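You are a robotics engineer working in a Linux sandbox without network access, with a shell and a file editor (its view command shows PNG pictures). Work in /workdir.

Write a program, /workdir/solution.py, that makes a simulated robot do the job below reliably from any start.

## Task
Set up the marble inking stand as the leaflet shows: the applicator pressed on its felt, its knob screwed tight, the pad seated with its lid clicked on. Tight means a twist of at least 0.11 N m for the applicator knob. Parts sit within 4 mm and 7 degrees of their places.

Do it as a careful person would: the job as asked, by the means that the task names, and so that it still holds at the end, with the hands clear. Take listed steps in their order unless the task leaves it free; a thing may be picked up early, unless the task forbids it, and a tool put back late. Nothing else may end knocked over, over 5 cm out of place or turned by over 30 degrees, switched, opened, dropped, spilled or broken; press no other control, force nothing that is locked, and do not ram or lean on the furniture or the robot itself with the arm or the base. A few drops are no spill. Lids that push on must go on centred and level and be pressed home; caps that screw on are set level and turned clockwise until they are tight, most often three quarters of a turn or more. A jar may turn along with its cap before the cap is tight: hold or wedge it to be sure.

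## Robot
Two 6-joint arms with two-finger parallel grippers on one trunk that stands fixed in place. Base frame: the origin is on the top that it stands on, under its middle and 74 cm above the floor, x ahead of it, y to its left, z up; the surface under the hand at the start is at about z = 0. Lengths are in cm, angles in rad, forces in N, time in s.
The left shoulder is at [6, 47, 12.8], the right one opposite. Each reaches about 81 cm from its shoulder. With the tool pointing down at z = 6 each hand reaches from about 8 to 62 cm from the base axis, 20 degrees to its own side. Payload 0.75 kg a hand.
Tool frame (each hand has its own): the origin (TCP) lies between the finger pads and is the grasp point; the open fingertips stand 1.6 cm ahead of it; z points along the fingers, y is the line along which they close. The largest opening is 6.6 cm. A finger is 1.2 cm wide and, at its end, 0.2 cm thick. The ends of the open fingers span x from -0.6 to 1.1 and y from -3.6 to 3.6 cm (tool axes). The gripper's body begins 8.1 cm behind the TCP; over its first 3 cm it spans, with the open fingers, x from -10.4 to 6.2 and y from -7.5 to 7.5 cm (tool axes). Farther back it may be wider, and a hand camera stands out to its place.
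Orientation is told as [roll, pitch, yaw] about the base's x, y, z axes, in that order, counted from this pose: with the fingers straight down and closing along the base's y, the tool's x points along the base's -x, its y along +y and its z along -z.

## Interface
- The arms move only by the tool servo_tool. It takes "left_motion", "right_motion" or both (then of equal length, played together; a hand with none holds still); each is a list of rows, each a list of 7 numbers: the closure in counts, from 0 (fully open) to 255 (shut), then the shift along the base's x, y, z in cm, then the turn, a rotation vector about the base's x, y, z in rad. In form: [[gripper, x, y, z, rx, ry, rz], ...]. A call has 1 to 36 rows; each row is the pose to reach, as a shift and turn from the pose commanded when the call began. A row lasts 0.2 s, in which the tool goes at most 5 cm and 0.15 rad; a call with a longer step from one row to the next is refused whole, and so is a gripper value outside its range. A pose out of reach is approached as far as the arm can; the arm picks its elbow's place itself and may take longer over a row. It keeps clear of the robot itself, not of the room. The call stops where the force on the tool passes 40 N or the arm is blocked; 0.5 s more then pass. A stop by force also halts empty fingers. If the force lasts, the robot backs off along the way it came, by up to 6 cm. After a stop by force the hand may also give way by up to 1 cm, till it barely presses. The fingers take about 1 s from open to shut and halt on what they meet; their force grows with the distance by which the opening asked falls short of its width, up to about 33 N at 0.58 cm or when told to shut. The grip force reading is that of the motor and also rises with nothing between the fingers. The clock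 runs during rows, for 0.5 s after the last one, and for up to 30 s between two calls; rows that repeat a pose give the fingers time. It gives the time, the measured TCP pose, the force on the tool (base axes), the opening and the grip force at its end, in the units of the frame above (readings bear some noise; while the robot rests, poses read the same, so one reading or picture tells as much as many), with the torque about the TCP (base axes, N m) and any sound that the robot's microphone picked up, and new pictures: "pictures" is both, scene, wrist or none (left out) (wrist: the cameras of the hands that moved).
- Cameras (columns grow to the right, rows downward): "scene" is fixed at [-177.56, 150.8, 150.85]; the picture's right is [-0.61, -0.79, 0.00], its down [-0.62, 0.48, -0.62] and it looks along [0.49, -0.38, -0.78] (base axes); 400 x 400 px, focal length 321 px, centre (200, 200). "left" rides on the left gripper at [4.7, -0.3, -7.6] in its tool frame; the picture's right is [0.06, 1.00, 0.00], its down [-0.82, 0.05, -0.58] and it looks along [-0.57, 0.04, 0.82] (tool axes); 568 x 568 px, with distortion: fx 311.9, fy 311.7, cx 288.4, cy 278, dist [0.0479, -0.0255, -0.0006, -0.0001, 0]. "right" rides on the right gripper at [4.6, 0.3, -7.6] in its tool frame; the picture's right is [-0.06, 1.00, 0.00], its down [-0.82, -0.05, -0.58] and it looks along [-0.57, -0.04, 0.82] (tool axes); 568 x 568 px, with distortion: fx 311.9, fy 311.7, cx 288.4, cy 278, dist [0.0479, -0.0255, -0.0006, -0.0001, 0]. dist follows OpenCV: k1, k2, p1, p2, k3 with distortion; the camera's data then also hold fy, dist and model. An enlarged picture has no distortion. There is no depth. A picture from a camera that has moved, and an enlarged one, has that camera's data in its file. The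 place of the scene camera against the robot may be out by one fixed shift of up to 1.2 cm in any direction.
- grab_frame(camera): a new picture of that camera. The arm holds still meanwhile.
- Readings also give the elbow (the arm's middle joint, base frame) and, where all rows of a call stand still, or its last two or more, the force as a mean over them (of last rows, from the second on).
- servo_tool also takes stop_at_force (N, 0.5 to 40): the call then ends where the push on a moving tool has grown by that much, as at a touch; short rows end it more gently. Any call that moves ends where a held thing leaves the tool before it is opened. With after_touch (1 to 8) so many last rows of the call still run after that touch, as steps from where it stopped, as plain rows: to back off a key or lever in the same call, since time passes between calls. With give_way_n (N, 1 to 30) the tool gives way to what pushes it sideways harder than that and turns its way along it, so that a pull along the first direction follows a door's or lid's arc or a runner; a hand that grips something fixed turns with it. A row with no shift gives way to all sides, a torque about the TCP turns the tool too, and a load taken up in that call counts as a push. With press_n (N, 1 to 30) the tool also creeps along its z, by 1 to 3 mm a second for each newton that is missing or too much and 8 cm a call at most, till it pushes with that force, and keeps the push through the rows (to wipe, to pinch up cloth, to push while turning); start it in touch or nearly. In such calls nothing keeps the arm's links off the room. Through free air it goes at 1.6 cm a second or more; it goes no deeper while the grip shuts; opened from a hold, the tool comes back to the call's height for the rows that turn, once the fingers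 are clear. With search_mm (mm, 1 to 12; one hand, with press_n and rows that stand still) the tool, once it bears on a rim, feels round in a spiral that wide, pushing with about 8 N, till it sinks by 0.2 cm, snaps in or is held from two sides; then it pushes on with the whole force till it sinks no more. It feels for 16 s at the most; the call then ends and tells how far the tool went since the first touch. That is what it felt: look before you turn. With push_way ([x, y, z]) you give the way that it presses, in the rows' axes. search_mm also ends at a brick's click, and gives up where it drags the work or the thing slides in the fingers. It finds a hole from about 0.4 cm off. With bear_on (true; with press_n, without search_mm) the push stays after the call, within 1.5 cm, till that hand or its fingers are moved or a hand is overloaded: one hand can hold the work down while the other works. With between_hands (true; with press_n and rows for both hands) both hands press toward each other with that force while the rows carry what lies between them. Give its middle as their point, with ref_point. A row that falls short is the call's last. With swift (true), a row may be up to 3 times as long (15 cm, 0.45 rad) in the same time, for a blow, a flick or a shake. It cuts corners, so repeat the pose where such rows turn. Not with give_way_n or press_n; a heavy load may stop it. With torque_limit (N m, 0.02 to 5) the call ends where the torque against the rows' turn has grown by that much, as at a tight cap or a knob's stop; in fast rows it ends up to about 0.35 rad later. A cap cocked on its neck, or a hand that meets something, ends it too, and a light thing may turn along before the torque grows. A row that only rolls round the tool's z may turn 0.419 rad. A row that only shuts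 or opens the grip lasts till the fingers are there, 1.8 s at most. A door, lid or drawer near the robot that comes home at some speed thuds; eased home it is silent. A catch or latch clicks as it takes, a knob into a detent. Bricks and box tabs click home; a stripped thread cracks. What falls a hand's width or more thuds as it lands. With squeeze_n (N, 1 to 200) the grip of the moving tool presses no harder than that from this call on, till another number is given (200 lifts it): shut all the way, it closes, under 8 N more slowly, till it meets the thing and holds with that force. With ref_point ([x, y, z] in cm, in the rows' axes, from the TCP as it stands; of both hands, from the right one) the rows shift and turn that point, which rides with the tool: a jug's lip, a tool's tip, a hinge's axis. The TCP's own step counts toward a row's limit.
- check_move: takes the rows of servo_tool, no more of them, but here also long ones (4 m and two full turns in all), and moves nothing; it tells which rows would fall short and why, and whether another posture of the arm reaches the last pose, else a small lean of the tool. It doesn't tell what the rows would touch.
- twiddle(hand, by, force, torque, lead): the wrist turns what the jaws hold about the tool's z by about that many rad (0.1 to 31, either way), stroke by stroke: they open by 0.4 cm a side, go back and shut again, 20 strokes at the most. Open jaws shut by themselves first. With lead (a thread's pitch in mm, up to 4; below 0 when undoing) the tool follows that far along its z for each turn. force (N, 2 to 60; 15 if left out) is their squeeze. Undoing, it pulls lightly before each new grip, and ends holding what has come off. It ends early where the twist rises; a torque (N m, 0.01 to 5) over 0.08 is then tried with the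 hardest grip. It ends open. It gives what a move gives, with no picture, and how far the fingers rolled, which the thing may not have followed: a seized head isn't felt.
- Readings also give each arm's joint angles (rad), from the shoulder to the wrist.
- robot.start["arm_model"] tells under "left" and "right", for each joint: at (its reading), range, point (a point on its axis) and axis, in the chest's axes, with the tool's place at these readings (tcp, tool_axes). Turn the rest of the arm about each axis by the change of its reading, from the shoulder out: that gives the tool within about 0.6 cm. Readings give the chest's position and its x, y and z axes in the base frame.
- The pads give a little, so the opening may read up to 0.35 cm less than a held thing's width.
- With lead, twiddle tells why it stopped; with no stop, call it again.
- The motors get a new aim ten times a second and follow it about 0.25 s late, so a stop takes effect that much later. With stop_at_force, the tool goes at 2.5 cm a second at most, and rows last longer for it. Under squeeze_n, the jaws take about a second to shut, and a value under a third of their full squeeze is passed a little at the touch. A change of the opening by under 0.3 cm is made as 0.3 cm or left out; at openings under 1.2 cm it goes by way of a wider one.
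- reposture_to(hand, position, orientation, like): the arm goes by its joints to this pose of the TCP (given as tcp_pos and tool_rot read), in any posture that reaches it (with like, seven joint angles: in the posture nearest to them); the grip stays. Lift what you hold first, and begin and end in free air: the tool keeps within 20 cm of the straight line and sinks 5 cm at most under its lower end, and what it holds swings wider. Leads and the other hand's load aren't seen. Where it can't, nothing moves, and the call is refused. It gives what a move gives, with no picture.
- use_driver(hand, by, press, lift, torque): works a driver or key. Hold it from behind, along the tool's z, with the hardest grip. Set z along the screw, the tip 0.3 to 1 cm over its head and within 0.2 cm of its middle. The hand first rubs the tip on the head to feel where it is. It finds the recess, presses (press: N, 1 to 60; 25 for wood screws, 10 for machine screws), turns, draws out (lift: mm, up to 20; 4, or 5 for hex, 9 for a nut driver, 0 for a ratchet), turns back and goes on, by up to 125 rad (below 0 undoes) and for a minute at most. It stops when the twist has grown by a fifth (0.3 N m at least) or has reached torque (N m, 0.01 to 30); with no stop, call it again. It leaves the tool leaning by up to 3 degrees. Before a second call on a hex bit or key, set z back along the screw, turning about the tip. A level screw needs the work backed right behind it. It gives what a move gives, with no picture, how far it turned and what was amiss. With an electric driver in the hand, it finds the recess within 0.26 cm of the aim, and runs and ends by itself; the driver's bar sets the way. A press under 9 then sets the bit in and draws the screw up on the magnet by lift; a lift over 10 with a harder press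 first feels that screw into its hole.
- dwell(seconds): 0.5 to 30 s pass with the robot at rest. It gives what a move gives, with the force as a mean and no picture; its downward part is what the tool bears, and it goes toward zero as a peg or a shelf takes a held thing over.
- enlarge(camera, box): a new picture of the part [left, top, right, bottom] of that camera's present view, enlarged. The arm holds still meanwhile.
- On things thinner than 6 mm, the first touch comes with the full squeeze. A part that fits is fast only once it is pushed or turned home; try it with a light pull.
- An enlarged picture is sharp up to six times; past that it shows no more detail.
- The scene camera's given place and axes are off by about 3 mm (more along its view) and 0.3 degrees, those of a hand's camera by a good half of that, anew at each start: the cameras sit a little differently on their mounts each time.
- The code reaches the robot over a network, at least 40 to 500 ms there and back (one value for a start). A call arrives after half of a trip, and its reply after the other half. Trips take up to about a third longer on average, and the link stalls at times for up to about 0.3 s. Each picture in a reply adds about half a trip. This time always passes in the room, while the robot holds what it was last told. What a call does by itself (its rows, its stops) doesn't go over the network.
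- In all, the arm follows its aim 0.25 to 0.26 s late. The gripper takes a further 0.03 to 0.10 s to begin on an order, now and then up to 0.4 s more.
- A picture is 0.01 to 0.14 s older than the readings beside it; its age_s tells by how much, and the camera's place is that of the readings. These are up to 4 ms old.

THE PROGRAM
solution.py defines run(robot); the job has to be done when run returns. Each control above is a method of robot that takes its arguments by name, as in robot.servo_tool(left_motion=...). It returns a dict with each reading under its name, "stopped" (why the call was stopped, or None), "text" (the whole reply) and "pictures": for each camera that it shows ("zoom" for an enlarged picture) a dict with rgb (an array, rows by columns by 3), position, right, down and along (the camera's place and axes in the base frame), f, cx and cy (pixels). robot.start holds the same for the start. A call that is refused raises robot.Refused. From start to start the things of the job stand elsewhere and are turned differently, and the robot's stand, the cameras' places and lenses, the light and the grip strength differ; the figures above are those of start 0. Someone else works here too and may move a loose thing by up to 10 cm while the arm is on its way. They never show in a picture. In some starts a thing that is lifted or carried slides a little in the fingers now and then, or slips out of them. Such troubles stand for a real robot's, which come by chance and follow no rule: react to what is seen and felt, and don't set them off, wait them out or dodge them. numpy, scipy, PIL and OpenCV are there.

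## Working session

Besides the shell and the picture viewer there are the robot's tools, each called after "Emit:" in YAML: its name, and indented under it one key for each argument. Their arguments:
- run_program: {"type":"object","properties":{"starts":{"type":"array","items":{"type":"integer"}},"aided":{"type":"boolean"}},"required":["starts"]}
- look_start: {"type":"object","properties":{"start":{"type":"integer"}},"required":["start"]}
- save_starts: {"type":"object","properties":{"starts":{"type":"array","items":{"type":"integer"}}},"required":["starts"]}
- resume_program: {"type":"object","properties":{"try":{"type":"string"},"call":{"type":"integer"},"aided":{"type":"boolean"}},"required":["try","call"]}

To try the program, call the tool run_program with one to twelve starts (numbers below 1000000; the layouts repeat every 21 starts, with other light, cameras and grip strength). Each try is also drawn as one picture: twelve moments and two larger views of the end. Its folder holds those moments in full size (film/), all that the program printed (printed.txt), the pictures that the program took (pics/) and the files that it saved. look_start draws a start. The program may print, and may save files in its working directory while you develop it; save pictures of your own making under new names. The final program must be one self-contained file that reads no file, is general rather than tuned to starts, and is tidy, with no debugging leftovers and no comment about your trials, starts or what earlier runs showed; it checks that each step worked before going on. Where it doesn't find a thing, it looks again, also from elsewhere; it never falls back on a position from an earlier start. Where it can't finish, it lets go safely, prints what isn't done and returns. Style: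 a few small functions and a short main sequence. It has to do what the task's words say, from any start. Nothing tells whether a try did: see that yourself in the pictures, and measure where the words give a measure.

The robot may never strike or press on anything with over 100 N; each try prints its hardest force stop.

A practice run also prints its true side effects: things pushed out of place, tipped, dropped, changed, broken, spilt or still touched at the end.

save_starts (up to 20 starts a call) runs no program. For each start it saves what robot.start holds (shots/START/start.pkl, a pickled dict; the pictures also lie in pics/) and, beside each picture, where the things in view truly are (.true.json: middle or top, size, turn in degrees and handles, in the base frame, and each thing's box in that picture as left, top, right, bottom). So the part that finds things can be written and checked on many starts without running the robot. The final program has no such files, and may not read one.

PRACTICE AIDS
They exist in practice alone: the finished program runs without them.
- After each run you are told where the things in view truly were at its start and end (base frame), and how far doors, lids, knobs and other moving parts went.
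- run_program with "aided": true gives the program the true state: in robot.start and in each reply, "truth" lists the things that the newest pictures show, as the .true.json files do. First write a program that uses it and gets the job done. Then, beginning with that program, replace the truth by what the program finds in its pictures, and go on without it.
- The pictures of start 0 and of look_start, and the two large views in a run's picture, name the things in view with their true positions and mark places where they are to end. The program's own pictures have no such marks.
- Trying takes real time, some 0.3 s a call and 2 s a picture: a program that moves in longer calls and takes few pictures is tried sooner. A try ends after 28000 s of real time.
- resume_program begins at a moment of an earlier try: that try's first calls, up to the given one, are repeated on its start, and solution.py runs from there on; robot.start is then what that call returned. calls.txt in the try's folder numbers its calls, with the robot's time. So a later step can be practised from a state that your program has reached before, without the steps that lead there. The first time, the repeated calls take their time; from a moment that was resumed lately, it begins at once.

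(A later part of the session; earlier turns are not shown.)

```bash
cd /workdir; cat src/40_arm.py src/60_handle.py
```

```text
# ---------------------------------------------------------------- the arms

LEFT, RIGHT = 1, -1
UPPER_ARM, FOREARM, WRIST, CRANK, STRETCH = 30.59, 30.0, 20.0, 0.1974, 59.8
JOINT_RANGE = np.array([[-3.05, -1.815, 0.035, -3.05, 0.15, -3.05], [3.05, 1.22, 3.107, 3.05, 2.2, 3.05]])

# Balls (x, y, z, radius in the tool frame) that cover the hand and its open fingers.
HAND_BODY = np.array([[-8, 0, -12.5, 3.2], [4.7, 0, -7.8, 1.9], [0, 6, -9.5, 2.2], [0, -6, -9.5, 2.2],
                      [0, 0, -15, 4.5], [0, 0, -22, 4.5]])
FINGERS = np.array([[x, side * y, z, radius] for side in (-1, 1)
                    for x, y, z, radius in [(0.4, 2.6, 0.3, 0.8), (0.2, 3.3, -1.8, 1.5), (0, 3.9, -4.5, 2.3)]])
HAND = np.vstack([HAND_BODY, FINGERS])
FINGERTIP, WIDEST = shift(0.42, 0, 1.58), 6.6
CLEAR_HEIGHT, SWOOP, TOUCH = 13.5, 4.5, 5


def shoulder(side):
    return np.array([6.0, 47.0 * side, 12.8])


def tool_pose(side, joints):
    """Forward kinematics; joints are swing, shoulder, elbow, and the wrist's roll, bend and roll."""
    swing, lift, elbow, roll, bend, spin = joints
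    return (shift(*shoulder(side)) @ turn(z=swing) @ turn(y=lift + CRANK) @ shift(z=UPPER_ARM) @ turn(y=elbow - CRANK)
            @ shift(z=FOREARM) @ turn(z=roll) @ turn(y=bend) @ turn(z=spin) @ shift(z=WRIST))


def joints_for(side, pose):
    x, y, z = place(pose, [0, 0, -WRIST]) - shoulder(side)
    span = np.clip(math.hypot(x, y, z), 5, STRETCH)
    slope, swing = math.atan2(math.hypot(x, y), z), math.atan2(y, x)
    upper = slope - math.acos((UPPER_ARM ** 2 + span ** 2 - FOREARM ** 2) / (2 * UPPER_ARM * span))
    fore = slope + math.acos((FOREARM ** 2 + span ** 2 - UPPER_ARM ** 2) / (2 * FOREARM * span))
    wrist = Rotation.from_matrix(between(turn(z=swing) @ turn(y=fore), pose)[:3, :3]).as_euler("ZYZ")
    return np.array([swing, upper - CRANK, fore - upper + CRANK, *wrist])


def within_reach(side, pose):
    return tool_pose(side, np.clip(joints_for(side, pose), *JOINT_RANGE))


def clearance(side, pose):
    """Room to spare in cm from the joints' ends, the table, the robot's trunk and shoulder, and the room's sides."""
    joints = joints_for(side, pose)
    centres, radii = place(pose, HAND[:, :3]), HAND[:, 3]
    elbow_y = shoulder(side)[1] + UPPER_ARM * math.sin(joints[1] + CRANK) * math.sin(joints[0])
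    spare = [15 * min((joints - JOINT_RANGE[0]).min(), (JOINT_RANGE[1] - joints).min()), 6 * (joints[4] - 0.15),
             STRETCH + 0.7 - np.linalg.norm(place(pose, [0, 0, -WRIST]) - shoulder(side)),
             56 - abs(elbow_y), 58 - (abs(centres[:, 1]) + radii).max(), (centres[:, 2] - radii)[:len(HAND_BODY)].min() - 0.7]
    for x, y, top, radius in [(0, 0, 9, 5), (0, 0, 200, 3), (6, 47 * side, 8.3, 11.7), (6, 47 * side, 24, 5.5)]:
        sideways, above = np.hypot(centres[:, 0] - x, centres[:, 1] - y) - radius, centres[:, 2] - top
        outside = np.hypot(np.maximum(sideways, 0), np.maximum(above, 0))
        spare.append((outside + np.minimum(np.maximum(sideways, above), 0) - radii).min())
    return min(spare)


def gap_to(shape, pose, tool):
    """Distance from the hand and its fingers to the box round a thing."""
    centres, points = place(between(pose, tool), HAND[:, :3]), shape.points
    return (np.linalg.norm(centres - np.clip(centres, points.min(axis=0), points.max(axis=0)), axis=1) - HAND[:, 3]).min()


def joint_path(side, start, end):
    a, b = joints_for(side, start), joints_for(side, end)
    count = math.ceil(max(np.abs(b - a).sum() / 0.13, np.abs(b - a)[:3].sum() / 0.07, 1))
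    return [tool_pose(side, joints) for joints in np.linspace(a, b, count + 1)[1:]]


def straight_path(start, end, step):
    move = end[:3, 3] - start[:3, 3]
    twist = as_step(between(start, end))[3:]
    count = math.ceil(max(np.linalg.norm(move) / step, np.linalg.norm(twist) / 0.12, 1))
    return [shift(*move * part) @ start @ turn(*twist * part) for part in np.linspace(0, 1, count + 1)[1:]]


class Trouble(Exception):
    """A step went wrong and has to be tried again."""


class Lost(Trouble):
    """A thing is not where it was last seen."""


class Hand:
    """One arm with its gripper and camera. Its poses are those that the arm reads, good only near each other."""

    def __init__(self, robot, side):
        self.robot, self.side, self.name = robot, side, "left" if side == LEFT else "right"
        self.reading, self.closure, self.sounds = robot.start, 0, ""
        self.aim, self.rest = self.pose, shift(24, 30 * side, 22) @ DOWN
        self.mount = self.nominal_mount = between(self.pose, camera_pose(robot.start["pictures"][self.name]))
        self.table = self.stand = self.load = self.grasp = self.held = self.pinched = None

    @property
    def pose(self):
        pose = shift(*self.reading[self.name + "_tcp_pos"])
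        pose[:3, :3] = Rotation.from_euler("xyz", self.reading[self.name + "_tool_rot"]).as_matrix()
        return pose @ DOWN

    @property
    def width(self):
        return self.reading[self.name + "_gripper_width"]

    @property
    def push(self):
        return self.reading[self.name + "_wrist_force"][2]

    @property
    def twist(self):
        return -self.pose[:3, 2] @ self.reading[self.name + "_moment"]

    def motion(self, poses):
        return {self.name + "_motion": [[self.closure, *(pose[:3, 3] - self.aim[:3, 3]).round(4).tolist(),
                                         *as_step(pose @ np.linalg.inv(self.aim))[3:].round(5).tolist()] for pose in poses]}

    def reaches(self, pose):
        return "fall short" not in self.robot.check_move(**self.motion([pose]))["text"]

    def follow(self, poses, **options):
        """Command the poses row by row. A stop is trouble, unless it was asked for by a torque limit."""
        if min(clearance(self.side, pose) for pose in poses) < min(-1.5, clearance(self.side, self.aim)) - 1:
            raise Trouble(f"the {self.name} arm has no room there")
        for first in range(0, len(poses), 36):
            goal = self.command(poses[first:first + 36], **options)
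            if self.reading["stopped"] and "torque_limit" in options:
                return
            if self.reading["stopped"]:
                raise Trouble(f"the {self.name} arm was stopped: {self.reading['stopped']}")
            if len(straight_path(self.aim, goal, 2.5)) > 1:
                self.command(straight_path(self.aim, self.rest, 1.5)[:3])
                raise Trouble(f"the {self.name} arm fell short")

    def command(self, poses, **options):
        rows = [within_reach(self.side, pose) for pose in poses]
        self.reading = self.robot.servo_tool(**self.motion(rows), pictures="none", **options)
        self.sounds += str(self.reading.get("heard") or "")
        self.aim = self.pose if self.reading["stopped"] or "out of reach" in self.reading["text"] else rows[-1]
        return rows[-1]

    def move(self, *poses, step=1.5):
        self.follow([row for a, b in zip((self.aim, *poses), poses) for row in straight_path(a, b, step)] + [poses[-1]])

    def travel(self, pose, height=CLEAR_HEIGHT):
        """Swing to a pose at a safe height, by way of the rest pose if the direct way is tight."""
        start, end = (shift(z=max(0, height - tool[2, 3])) @ tool for tool in (self.aim, pose))
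        rest = joints_for(self.side, self.rest)[:5]
        detour = [start, *(tool_pose(self.side, [*rest, joints_for(self.side, tool)[5]]) for tool in (start, end)), end]
        ways = [[row for a, b in zip(stops, stops[1:]) for row in joint_path(self.side, a, b)]
                for stops in ([start, end], detour)]
        way = max(ways, key=lambda rows: min(1, *(clearance(self.side, row) for row in rows)))
        self.follow(straight_path(self.aim, start, 2) + [shift(z=max(0, height - row[2, 3])) @ row for row in way]
                    + straight_path(end, pose, 2) + [pose])

    def swoop(self, pose, back=UP):
        """Come to a pose from well back, so that the joints' friction holds them the same way each time.

        Most of what the tool then misses by is taken off later commands, unless it has touched something.
        """
        start = shift(*SWOOP * back) @ pose
        self.follow(straight_path(self.aim, start, 1.5) + [start] + straight_path(start, pose, 0.6) + [pose])
        if self.push < TOUCH:
            self.aim = self.aim @ offset(0.7 * as_step(between(self.aim, self.pose)))

    def ease_off(self):
        """Take back the command until the tool no longer leans on anything."""
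        for _ in range(14):
            if self.push > TOUCH - 1:
                self.move(shift(z=0.25) @ self.aim)
                self.aim = self.pose

    def grip(self, width, **options):
        self.closure = round(255 * (1 - min(width / WIDEST, 1)))
        self.follow([self.aim] * 3, **options)

    def pinch(self, width, squeeze=200):
        """Shut the fingers on something of a known width."""
        self.pinched = width
        self.grip(0, squeeze_n=squeeze)
        if not self.holds:
            raise Lost("the fingers missed")

    @property
    def holds(self):
        return self.closure == 255 and abs(self.width - self.pinched) < 0.55

    def release(self):
        self.ease_off()
        self.load = None
        self.grip(self.width + 1.5, squeeze_n=200)
        self.move(self.aim @ shift(z=-7), step=1.0)
        self.grip(WIDEST)

    def look(self):
        shot = self.robot.grab_frame(camera=self.name)["pictures"][self.name]
        tool = camera_pose(shot) @ np.linalg.inv(self.nominal_mount)
        return Picture(shot, tool, tool @ self.mount, self.width, self.table)

    def calibrate(self):
        """Learn the table's colour, and from the open fingers where the camera really sits."""
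        picture = self.look()
        picture.hidden = picture.border
        fingers = Shape("fingers", DARK, (), [finger(self.width, side) for side in (-1, 1)])
        seen = fit(picture, fingers, picture.tool, (0.2, 0.2, 0.2, 0.002, 0.002, 0.002))
        self.mount, self.table = between(seen.pose, picture.camera), picture.table


# ---------------------------------------------------------------- taking

@dataclass
class Handling:
    """How a part is held and put in; lengths in cm."""
    seat: np.ndarray    # its place in the stand's frame
    tips: float         # height of the fingertips over its underside
    rim: float          # height over the seat at which it can first catch on something
    play: float         # how closely it has to be lined up
    sunk: float         # height over the seat below which it counts as in
    asides: list        # steps (tool axes) that show it against a plain background over its seat
    squeeze: float = 200
    press: float = 0    # the push, in N, up to which it is pressed home


HANDLING = {
    FELT: Handling(shift(SMALL_POCKET, 0, POCKET_FLOOR), -0.1, 0.65, 0.08, 0.25, [], squeeze=10),
    BLOCK: Handling(shift(SMALL_POCKET, 0, POCKET_FLOOR + 0.3), 0.8, 0.4, 0.055, 0.25, [(0.8, 0)], press=12),
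    KNOB: Handling(shift(SMALL_POCKET, 0, POCKET_FLOOR + 0.3 + BLOCK_TOP), 1.65, 0.3, 0.06, 0.16, [(0, 5), (0, -5)]),
    PAD: Handling(shift(LARGE_POCKET, 0, POCKET_FLOOR), 0.85, 0.65, 0.055, 0.25, [(1.0, 0)]),
    LID: Handling(shift(LARGE_POCKET, 0, POCKET_FLOOR + PAD_SHOULDER), 0.45, 0.65, 0.06, 0.7, [(1.2, 0)], press=28),
}


def flat_grasps(shape):
    """Tool poses in a flat part's frame.

    The felt may also be taken near an end, or by its ends; a block under its knob so that the camera sees past that.
    """
    spots = [(0, -0.4)] + (shape is FELT) * [(0, 1.8), (0, -1.8), (0.5, 0), (0.5, 1), (0.5, -1)]
    pitches = (-0.15, -0.3, -0.45) if shape.veils else (0, 0.15, -0.15, 0.3, -0.3, 0.45, -0.45)
    return [turn(z=(across + flip) * math.pi) @ shift(along, 0, HANDLING[shape].tips) @ turn(y=pitch) @ DOWN
            @ np.linalg.inv(FINGERTIP) for (across, along), flip, pitch in product(spots, (0, 1), pitches)]


def width_of(shape, grasp):
    return np.ptp(shape.points @ grasp[:3, 1])


def grasp_merit(bench, hand, shape, pose, grasp):
    """A good grasp suits the arm, is upright and central, and keeps both fingertips high."""
    tool, width = pose @ grasp, width_of(shape, grasp)
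    tips = place(tool @ FINGERTIP, [[0, side * (width / 2 + 0.6), 0] for side in (-1, 1)])
    return (suitability(bench, hand, tool) + 0.5 * min(0, clearance(hand.side, tool @ shift(z=-7 - SWOOP)))
            - 3 * lean(tool @ DOWN) + 4 * tips[:, 2].min() - 0.4 * (width + np.linalg.norm((grasp @ FINGERTIP)[:2, 3])))


def seize(bench, hand, shape, pose, grasps, later_merit=lambda grasp: 0):
    """Close in on a part while watching it, and grip it."""
    for grasp in bench.rank(grasps, lambda option: grasp_merit(bench, hand, shape, pose, option) + later_merit(option))[:6]:
        hand.travel(pose @ grasp @ shift(z=-7 - SWOOP))
        if hand.reaches(pose @ grasp):
            break
    for back, cm in ((7, 0.7), (3.5, 0.4), (0.7, 0.2), (0.7, 0.2), (0.7, 0.2)):
        if back == 3.5:
            hand.grip(width_of(shape, grasp) + 2)
        hand.swoop(pose @ grasp @ shift(z=-back), -(pose @ grasp)[:3, 2])
        picture = hand.look()
        seen = refit(picture, shape, pose, doubt(shape, cm))
        if seen.support < (0.45 if fills(picture, shape, seen.pose) else 0.8):
            raise Trouble(f"the {shape.name} has moved")
        pose = bench.known[shape] = seen.pose
        miss = between(pose @ grasp, picture.tool)[:3, 3]
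        if back < 1 and abs(miss[:2]).max() < 0.15:
            break
    hand.move(hand.aim @ shift(z=-miss[2]), step=0.3)
    hand.ease_off()
    hand.pinch(width_of(shape, grasp), HANDLING[shape].squeeze)
    hand.load, hand.grasp, hand.held = shape, grasp, between(hand.pose, pose)


def lift(hand):
    hand.move(shift(z=4) @ hand.aim)
    check_hold(hand, 0.3)


def check_hold(hand, cm):
    """See how the part now sits in the fingers: they keep it centred and square, but it can slide and pitch."""
    shape, picture = hand.load, hand.look()
    guess = picture.tool @ offset(as_step(hand.held @ hand.grasp) * [1, 0, 1, 0, 1, 0]) @ np.linalg.inv(hand.grasp)
    across = abs(hand.grasp[:3, 1])
    freedom = np.r_[1 - 0.8 * across, 0.3 + 0.7 * across]
    seen = fit(picture, shape, guess, doubt(shape, cm) * freedom)
    if seen.support < 0.65:
        seen = best_fit([seen, fit(picture, shape, guess, doubt(shape, 0.8) * freedom)])
    if seen.support < 0.45 or not hand.holds:
        raise Trouble(f"the {shape.name} has slipped in the fingers")
    hand.held = between(picture.tool, seen.pose)


# ---------------------------------------------------------------- placing

HOVER, BOARD_TOP, HEADROOM = 0.25, 0.8, 3.0
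DETOURS = [np.zeros(2)] + [far * turn(z=k * math.pi / 4)[:2, 0] for far in (5, 10) for k in range(8)]


def tool_at(hand, goal):
    """The tool pose that brings the held part to a pose in the stand's frame."""
    return hand.stand @ goal @ np.linalg.inv(hand.held)


def obstacles(bench, hand):
    """Upright cylinders (x, y, top, radius) round the boards and the things on the table."""
    loose = [(shape, shift(z=BOARD_TOP) @ pose) for shape, pose in bench.known.items()
             if shape not in (STAND, hand.load, *bench.seated)]
    clouds = [place(pose, shape.points) for shape, pose in [(STAND, hand.stand), *bench.on_stand(hand.stand), *loose]]
    return np.array([[0, 0, BOARD_TOP, 100]] + [
        [*cloud.mean(axis=0)[:2], cloud[:, 2].max(), np.linalg.norm((cloud - cloud.mean(axis=0))[:, :2], axis=1).max()]
        for cloud in clouds])


def skim(hand, way, things):
    """The way at the least heights at which the hand and its load clear the things, rising in good time."""
    balls = np.vstack([HAND, np.pad(place(hand.held, hand.load.points[::7]), ((0, 0), (0, 1)))])
    centres, spots = np.array([place(tool, balls[:, :3]) for tool in way])[:, :, None], np.array(way)[:, :3, 3]
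    near = np.linalg.norm(centres[..., :2] - things[:, :2], axis=-1) < balls[:, 3:] + things[:, 3] + 1.5
    rises = np.where(near, things[:, 2] + HEADROOM + balls[:, 3:] - centres[..., 2], -np.inf).max(axis=(1, 2))
    heights = (spots[:, 2] + rises - cdist(spots[:, :2], spots[:, :2])).max(axis=1)
    return [shift(z=height - tool[2, 3]) @ tool for height, tool in zip(heights, way)]


def carry(bench, hand, end):
    """Carry the held part low, round other things rather than over them, so that a slip does no harm."""
    direct, things = [hand.aim, *joint_path(hand.side, hand.aim, end)], obstacles(bench, hand)
    bulges = np.sin(np.linspace(0, math.pi, len(direct)))
    ways = [(skim(hand, [shift(*bulge * detour) @ tool for bulge, tool in zip(bulges, direct)], things), detour)
            for detour in DETOURS]
    way, _ = max(ways, key=lambda option: comfort(hand, *option[0][::2]) - np.array(option[0])[:, 2, 3].mean()
                 - 0.08 * np.linalg.norm(option[1]))
    hand.move(*way, end, step=2.5)


def miss_of(bench, hand, goal, cm=0.3):
    """Look at the stand and tell by how much the held part misses a pose in its frame."""
    picture = hand.look()
    track_stand(bench, hand, picture, cm, [(hand.load, picture.tool @ hand.held)])
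    return as_step(between(hand.stand @ goal, picture.tool @ hand.held))


def hover_height(hand):
    """How high over its seat the held part, and the fingertips beside it, are just clear of the rim."""
    tips = place(between(hand.held, FINGERTIP), list(product((-0.5, 0.5), (-2, 2), [0])))
    return HANDLING[hand.load].rim + HOVER - min(0, tips[:, 2].min())


def line_up(bench, hand, seat, slack):
    """Let the held part hover just over its seat; tells whether it is closely enough in line to go in."""
    shape, how = hand.load, HANDLING[hand.load]
    above = shift(z=SWOOP + 1) @ tool_at(hand, seat)
    if how.asides:
        hand.move(above, max((above @ shift(*step) for step in how.asides), key=lambda tool: comfort(hand, tool)))
        check_hold(hand, 0.2)
    for attempt, extra in enumerate((1.5, 0, 0, 0, 0, 0)):
        hover = shift(z=hover_height(hand) + extra) @ seat
        hand.swoop(tool_at(hand, hover), hand.stand[:3, 2])
        miss = miss_of(bench, hand, hover, 0.5 if extra else 0.3)
        sideways = abs(miss[:2]) + (shape is not KNOB) * abs(miss[5]) * np.array(shape.size[1::-1]) / 2
        if not extra and sideways.max() < how.play + slack + 0.005 * attempt and abs(miss[2]) < HOVER:
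            return True
    return False


def insert(bench, hand, seat):
    """Lower the held part into its seat.

    The felt is let drop the last bit. The knob is never lifted for another go: it may bring the block up with it.
    """
    carry(bench, hand, shift(z=SWOOP + 1) @ tool_at(hand, seat))
    slack = 0
    for _ in range(6):
        if not line_up(bench, hand, seat, slack):
            slack += 0.02
        elif hand.load is FELT:
            return
        else:
            hand.move(shift(*-(hover_height(hand) + 0.2) * hand.stand[:3, 2]) @ hand.aim, step=0.4)
            if hand.load is KNOB or miss_of(bench, hand, seat)[2] < HANDLING[hand.load].sunk:
                return
    raise Trouble(f"the {hand.load.name} would not go in")


def press(bench, hand, shape):
    """Press a part home in small steps: the lid until it clicks, the block gently, as a hard push tears the felt off."""
    for _ in range(20):
        enough = hand.push > HANDLING[shape].press
        hand.follow([shift(z=0 if enough else -0.15) @ hand.aim] * 4)
        clicked = any(sound in either.sounds for either in bench.hands for sound in ("snap", "click"))
        if clicked if shape is LID else enough:
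            return
    raise Trouble(f"the {shape.name} did not go home")


def seats(shape):
    return [HANDLING[shape].seat @ flip for flip in (np.eye(4), HALF_TURN)]


def seat_taken(bench, hand, picture, shape):
    """The seat in which the picture shows a flat part to sit, or None if it matches better lying on the rim."""
    cover = [(KNOB, hand.stand @ bench.seated.get(KNOB, HANDLING[KNOB].seat))] * (shape is not FELT)
    nudges = [shift(), shift(0.7, 0, 0.3), shift(-0.7, 0, 0.3), shift(0, 0.7, 0.3), shift(0, -0.7, 0.3)]
    seat, seen = max(((seat, fit(picture, shape, hand.stand @ nudge @ seat, doubt(shape, 0.3), cover))
                      for seat, nudge in product(seats(shape)[:2 if shape is LID else 1], nudges)),
                     key=lambda option: option[1].support)
    miss = as_step(between(hand.stand @ seat, seen.pose))
    square = np.linalg.norm(miss[:2]) < 0.3 and -0.8 < miss[2] < 0.5 and np.linalg.norm(miss[3:]) < 0.11
    return seat if square and seen.support > 0.6 and fills(picture, shape, seen.pose) else None


def inspect(bench, hand, shape):
    """See that a flat part sits in its seat now that the hand has let go."""
    picture, seat = hand.look(), HANDLING[shape].seat
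    bench.known[shape] = hand.stand @ seat
    track_stand(bench, hand, picture, also_behind=[(shape, hand.stand @ seat)] * (shape is not FELT))
    if seat_taken(bench, hand, picture, shape) is None:
        raise Trouble(f"the {shape.name} does not sit in its place")
    bench.seated[shape] = seat


def put_in(bench, hand, shape):
    """Take a flat part and put it in its seat, with the camera over the stand's near end."""

    def seat_merit(seat, grasp):
        return suitability(bench, hand, hand.stand @ seat @ grasp) + np.sign(seat[0, 3]) * (seat @ grasp)[0, 0]

    seize(bench, hand, shape, locate(bench, hand, shape), flat_grasps(shape),
          lambda grasp: max(seat_merit(seat, grasp) for seat in seats(shape)))
    lift(hand)
    insert(bench, hand, max(seats(shape), key=lambda seat: seat_merit(seat, np.linalg.inv(hand.held))))


def square_up(bench, hand, quarter_turns):
    """Push a felt that hangs on the rim into its pocket, with the fingertips sliding on the stand's top."""
    top = shift(SMALL_POCKET, 0, STAND_TOP)
    grasps = [turn(z=(flip + quarter_turns / 2) * math.pi) @ turn(y=pitch) @ DOWN @ np.linalg.inv(FINGERTIP)
              for flip, pitch in product((0, 1), (0, 0.2, -0.2, 0.4, -0.4))]
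    grasp = max(grasps, key=lambda option: grasp_merit(bench, hand, FELT, hand.stand @ top, option))
    hand.travel(shift(z=3 + SWOOP) @ hand.stand @ top @ grasp)
    for height, cm in ((3, 1), (0.7, 0.5), (0.7, 0.3)):
        hand.swoop(shift(z=height) @ hand.stand @ top @ grasp)
        track_stand(bench, hand, hand.look(), cm, [(STRAY_FELT, hand.stand @ top)])
    hand.move(shift(z=-0.6) @ hand.aim, step=0.3)
    hand.follow([hand.aim] * 10, press_n=2)
    hand.grip(width_of(FELT, grasp) - 0.1)
    hand.release()


def fit_felt(bench, hand, shape):
    """Drop the felt into its pocket, or square it up if it already lies over that."""
    if bench.troubles % 4 and fills(bench.view, shape, hand.stand @ HANDLING[shape].seat):
        for quarter_turns in (1, 0):
            square_up(bench, hand, quarter_turns)
    else:
        put_in(bench, hand, shape)
        hand.release()
    inspect(bench, hand, shape)


def fit_flat(bench, hand, shape):
    """Put the block, the pad or the lid in, unless it already sits there, and press it home."""
    bench.seated.pop(shape, None)
    last_seen_there = bench.troubles and over_stand(hand, shape, bench.known[shape])
    seat = seat_taken(bench, hand, bench.view, shape) if last_seen_there else None
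    if seat is None:
        put_in(bench, hand, shape)
    else:
        seize(bench, hand, shape, hand.stand @ seat, flat_grasps(shape))
    if HANDLING[shape].press:
        press(bench, hand, shape)
    hand.release()
    inspect(bench, hand, shape)
```

```bash
cd /workdir; cat src/70_knob.py src/80_job.py
```

```text
# ---------------------------------------------------------------- the knob

SPINS = [turn(z=angle) for angle in np.arange(24) * math.pi / 12]
THREAD, PITCH = 0.65, 0.1
TIGHT, ROLL_FRICTION = 0.16, 0.04
END_GRASPS = [shift(z=KNOB_TOP / 2) @ turn(z=pitch) @ turn(y=-math.pi / 2) @ turn(z=flip * math.pi) @ DOWN
              @ shift(z=0.4) @ np.linalg.inv(FINGERTIP) for pitch in (0, 0.25, -0.25, 0.5, -0.5) for flip in (0.5, -0.5)]


def side_grasps(slants, flips=(0,)):
    """Tool poses on the side of the knob's head; the tool leans toward the knob's top by a slant."""
    return [shift(z=KNOB_HEAD + min(slant, 0) / 4) @ turn(z=roll) @ turn(y=slant - math.pi / 2) @ turn(z=flip) @ DOWN
            @ shift(z=0.75 - abs(roll)) @ np.linalg.inv(FINGERTIP)
            for slant, flip, roll in product(slants, flips, (0, 0.2, -0.2))]


def top_grasp(spin=0.0):
    return shift(z=HANDLING[KNOB].tips + FINGERTIP[2, 3]) @ turn(z=spin) @ DOWN


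def set_down(bench, hand, goal):
    """Put the held knob down at a pose in the stand's frame."""
    carry(bench, hand, shift(z=SWOOP + 1.5) @ tool_at(hand, goal) @ shift(z=-7))
    for back, cm in ((7, 0.8), (3, 0.4), (0, 0.3)):
        if back != 3:
            check_hold(hand, 0.2)
        hand.swoop(shift(z=1.2) @ tool_at(hand, goal) @ shift(z=-back))
        miss = miss_of(bench, hand, goal, cm)
    hand.move(shift(z=-(goal[:3, :3] @ miss[:3])[2] - 0.1) @ hand.aim, step=0.4)
    hand.release()
    bench.known[KNOB] = hand.stand @ goal


def turn_knob_up(bench, hand, pose):
    """Stand the knob up in the empty large pocket; if it lies awkwardly or is on its head, first lay it there."""
    floor, steep = HANDLING[PAD].seat, side_grasps((0.7, 0.6, 0.8))

    def is_steep(grasp):
        return any(grasp is option for option in steep)

    def goals(grasp):
        return [floor @ spin @ (np.eye(4) if is_steep(grasp) else ON_ITS_SIDE) for spin in SPINS]

    def goal_merit(goal, grasp):
        next_grasp = 0 if is_steep(grasp) else suitability(bench, hand, hand.stand @ goal @ steep[0])
        return suitability(bench, hand, hand.stand @ goal @ grasp) + next_grasp

    if pose[2, 2] < -0.8:
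        grasps = side_grasps((-0.8, -0.9), (0, math.pi))
        pose = hand.stand @ shift(*between(hand.stand, pose)[:3, 3]) @ DOWN
        grasp = bench.rank(grasps, lambda option: max(goal_merit(goal, option) for goal in goals(option))
                           + max(grasp_merit(bench, hand, KNOB, pose @ spin, option) for spin in SPINS))[0]
        spin = bench.rank(SPINS, lambda option: grasp_merit(bench, hand, KNOB, pose @ option, grasp))[0]
        seize(bench, hand, KNOB, pose @ spin, [grasp])
    else:
        grasps = steep + side_grasps((0, 0.2, 0.4, -0.2, -0.4), (0, math.pi)) + END_GRASPS
        seize(bench, hand, KNOB, pose, grasps, lambda grasp: 4.5 * is_steep(grasp))
    lift(hand)
    set_down(bench, hand, bench.rank(goals(hand.grasp), lambda goal: goal_merit(goal, hand.grasp))[0])


def stand_knob_up(bench, hand, shape):
    """Leave the knob standing upright, and give its pose."""
    bench.seated.pop(shape, None)
    for turns_left in (3, 2, 1, 0):
        pose = locate(bench, hand, shape)
        if lean(pose) < 0.6:
            if over_stand(hand, shape, pose):
                bench.seated[shape] = between(hand.stand, pose)
            return pose
        if turns_left:
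            turn_knob_up(bench, hand, pose)
    raise Trouble("the knob does not stand up")


def rolled(hand, tool, spin):
    """The tool pose with the wrist rolled to an angle."""
    return tool @ turn(z=spin - joints_for(hand.side, tool)[5])


def free_roll(hand):
    """First and last angle of the longest stretch over which the wrist has room to roll over the stud."""
    tool = hand.stand @ HANDLING[KNOB].seat @ top_grasp()
    spins = np.arange(-2.8, 2.85, 0.1)
    rooms = np.array([min(clearance(hand.side, rolled(hand, tool, spin)), 32 - reach_ahead(rolled(hand, tool, spin)))
                      for spin in spins])
    free = groupby(zip(spins, rooms >= min(1, np.percentile(rooms, 70))), key=lambda pair: pair[1])
    stretch = max((list(group) for ok, group in free if ok), key=len)
    return stretch[0][0], stretch[-1][0]


def steady_twist(hand):
    readings = [hand.twist]
    for _ in range(4):
        hand.follow([hand.aim])
        readings.append(hand.twist)
    return np.mean(readings)


def tighten(hand, friction):
    """Turn on in small steps until the twist is well over what counts as tight; tells whether it got there."""
    for _ in range(14):
        twist = steady_twist(hand) - friction
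        if twist > TIGHT:
            break
        hand.follow([hand.aim @ turn(z=0.04)])
    return twist > 0.85 * TIGHT


def regrip(hand, pose, roll):
    """Take the knob on the stud anew: centred, and no lower than its head, or the fingers would prise the block up."""
    tool = rolled(hand, hand.stand @ pose @ shift(z=0.3) @ top_grasp(), roll)
    for _ in range(5):
        hand.swoop(tool, hand.stand[:3, 2])
        miss = between(tool, hand.pose)[:3, 3]
        if np.linalg.norm(miss[:2]) < 0.13 and abs(miss[2]) < 0.25:
            break
    hand.pinch(KNOB.size[1])


def screw(bench, hand):
    """Turn the knob that stands on the stud, stroke by stroke, until it is tight."""
    seat, (first, last) = HANDLING[KNOB].seat, free_roll(hand)
    frictions, height = [ROLL_FRICTION], between(seat, bench.seated[KNOB])[2, 3]
    while height > -3 * PITCH:
        pose, stroke = shift(z=max(0, height)) @ seat, max(last - 0.6 - first, (last - first) / 2)
        if hand.holds:
            stroke = min(stroke, 2)
        else:
            hand.travel(shift(z=SWOOP) @ rolled(hand, hand.stand @ pose @ top_grasp(), first), 0)
            if len(frictions) == 1:
                track_stand(bench, hand, hand.look(), 0.8)
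            regrip(hand, pose, first)
        bench.seated[KNOB] = pose
        hand.follow([shift(z=-0.04 * angle) @ hand.aim @ turn(z=angle)
                     for angle in np.linspace(0, stroke, math.ceil(stroke / 0.14) + 1)[1:]], torque_limit=0.1)
        friction = np.median(frictions)
        if (hand.reading["stopped"] or hand.twist - friction > 0.08) and tighten(hand, friction):
            return
        frictions.append(hand.twist)
        height -= PITCH * stroke / (2 * math.pi)
        hand.grip(KNOB.size[1] + 1.7)
    raise Trouble("the knob does not get tight")


def stud_is_bare(bench, hand):
    """Whether the steel stud shows on the seated block."""
    seat = HANDLING[KNOB].seat
    picture = look_over(bench, hand, (hand.stand @ seat)[:3, 3], np.arange(8) * math.pi / 4, 14)
    track_stand(bench, hand, picture)
    colours = picture.inside(place(hand.stand @ seat, turned((0.6, 0.2), (0.6, 1.05))))
    return not colours.size or np.percentile(colours @ STEEL, 90) > 0.2


def work_onto_stud(bench, hand, seat):
    """Twist the knob to and fro until it has sunk onto the stud, steering it back to the middle each time."""
    for _ in range(5):
        hand.move(hand.aim @ turn(z=0.6), shift(z=-0.1) @ hand.aim)
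        miss = miss_of(bench, hand, seat)
        if miss[2] < HANDLING[KNOB].sunk:
            return
        hand.move(shift(*-(hand.stand @ seat)[:3, :2] @ miss[:2]) @ hand.aim)
    raise Trouble("the knob would not go onto the stud")


def put_knob_on(bench, hand):
    """Set the upright knob on the stud, with the wrist rolled back for the first stroke."""
    seat, pose = HANDLING[KNOB].seat, stand_knob_up(bench, hand, KNOB)
    bench.seated.pop(KNOB, None)
    upright = hand.stand @ shift(*between(hand.stand, pose)[:3, 3])
    seize(bench, hand, KNOB, upright, [top_grasp(k * math.pi / 4) for k in range(8)])
    lift(hand)
    start = between(hand.stand, rolled(hand, tool_at(hand, seat), free_roll(hand)[0]) @ hand.held)
    on_thread = seat @ shift(z=THREAD) @ turn(z=heading(start))
    insert(bench, hand, on_thread)
    work_onto_stud(bench, hand, on_thread)
    hand.load = None


def fit_knob(bench, hand, shape):
    """Put the knob on the block and screw it tight; after trouble, first see what still sits where."""
    seat = HANDLING[shape].seat
    if bench.troubles and seat_taken(bench, hand, bench.view, BLOCK) is None:
        fit_flat(bench, hand, BLOCK_UNDER_KNOB)
    if not bench.troubles or stud_is_bare(bench, hand):
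        put_knob_on(bench, hand)
    if shape not in bench.seated or not np.allclose(bench.seated[shape][:2], seat[:2]):
        bench.seated[shape] = seat @ shift(z=THREAD)
    bench.known[shape] = hand.stand @ seat
    screw(bench, hand)
    hand.release()
    bench.seated[shape] = seat
    inspect(bench, hand, BLOCK)


# ---------------------------------------------------------------- the job

STEPS = [(FELT, fit_felt, "the felt laid in the small pocket"),
         (KNOB, stand_knob_up, "the knob stood up ready"),
         (BLOCK, fit_flat, "the applicator pressed on its felt"),
         (KNOB, fit_knob, "the knob screwed tight"),
         (PAD, fit_flat, "the pad seated in the large pocket"),
         (LID, fit_flat, "the lid clicked on")]
ATTEMPTS = 8


def let_go(bench, hand):
    """After trouble: put back what the hand still holds, or note where it was lost, and draw the hand back."""
    hand.ease_off()
    if hand.load and hand.holds:
        tool = bench.known[hand.load] @ np.linalg.inv(hand.held)
        carry(bench, hand, shift(z=SWOOP + 2) @ tool)
        for height in (3, 2, 1, 0.2):
            if hand.push < 2 * TOUCH:
                hand.move(shift(z=height) @ tool)
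    elif hand.load:
        bench.known[hand.load] = shift(*hand.pose[:2, 3], 1) @ turn(z=heading(hand.pose))
    hand.release()


def nearer_first(bench, shape):
    """The hands, the one first that has to stretch less for a part and its seat; the knob's seat counts more."""
    points = np.array([bench.known[shape][:2, 3], (bench.known[STAND] @ HANDLING[shape].seat)[:2, 3]])
    extra = [0, 4 * (shape is KNOB)]
    return sorted(bench.hands, key=lambda hand: max(np.linalg.norm(points - shoulder(hand.side)[:2], axis=1) + extra))


def persist(robot, bench, shape, step):
    """Do one step with the nearer hand, trying again after trouble; tells whether it got done."""
    lost = not bench.known
    for bench.troubles in range(ATTEMPTS):
        try:
            for hand in bench.hands:
                if hand.closure:
                    let_go(bench, hand)
            if lost:
                survey(bench)
            hand, other = nearer_first(bench, shape)
            if not np.allclose(other.aim, other.rest, atol=0.01):
                other.travel(other.rest)
            if hand.stand is None or bench.troubles:
                study_stand(bench, hand)
            step(bench, hand, shape)
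            return True
        except (Trouble, robot.Refused) as trouble:
            print(f"{shape.name}: {trouble}")
            lost = isinstance(trouble, Lost) or not bench.known
    return False


def run(robot):
    bench, undone = Bench(robot), list(STEPS)
    while undone and persist(robot, bench, *undone[0][:2]):
        undone.pop(0)
    for hand in bench.hands:
        with suppress(Trouble, robot.Refused):
            if hand.closure:
                let_go(bench, hand)
        with suppress(Trouble, robot.Refused):
            if hand.closure:
                hand.release()
            hand.travel(hand.rest)
    print("Not done: " + ", ".join(text for *_, text in undone) if undone else "The inking stand is set up.")
```

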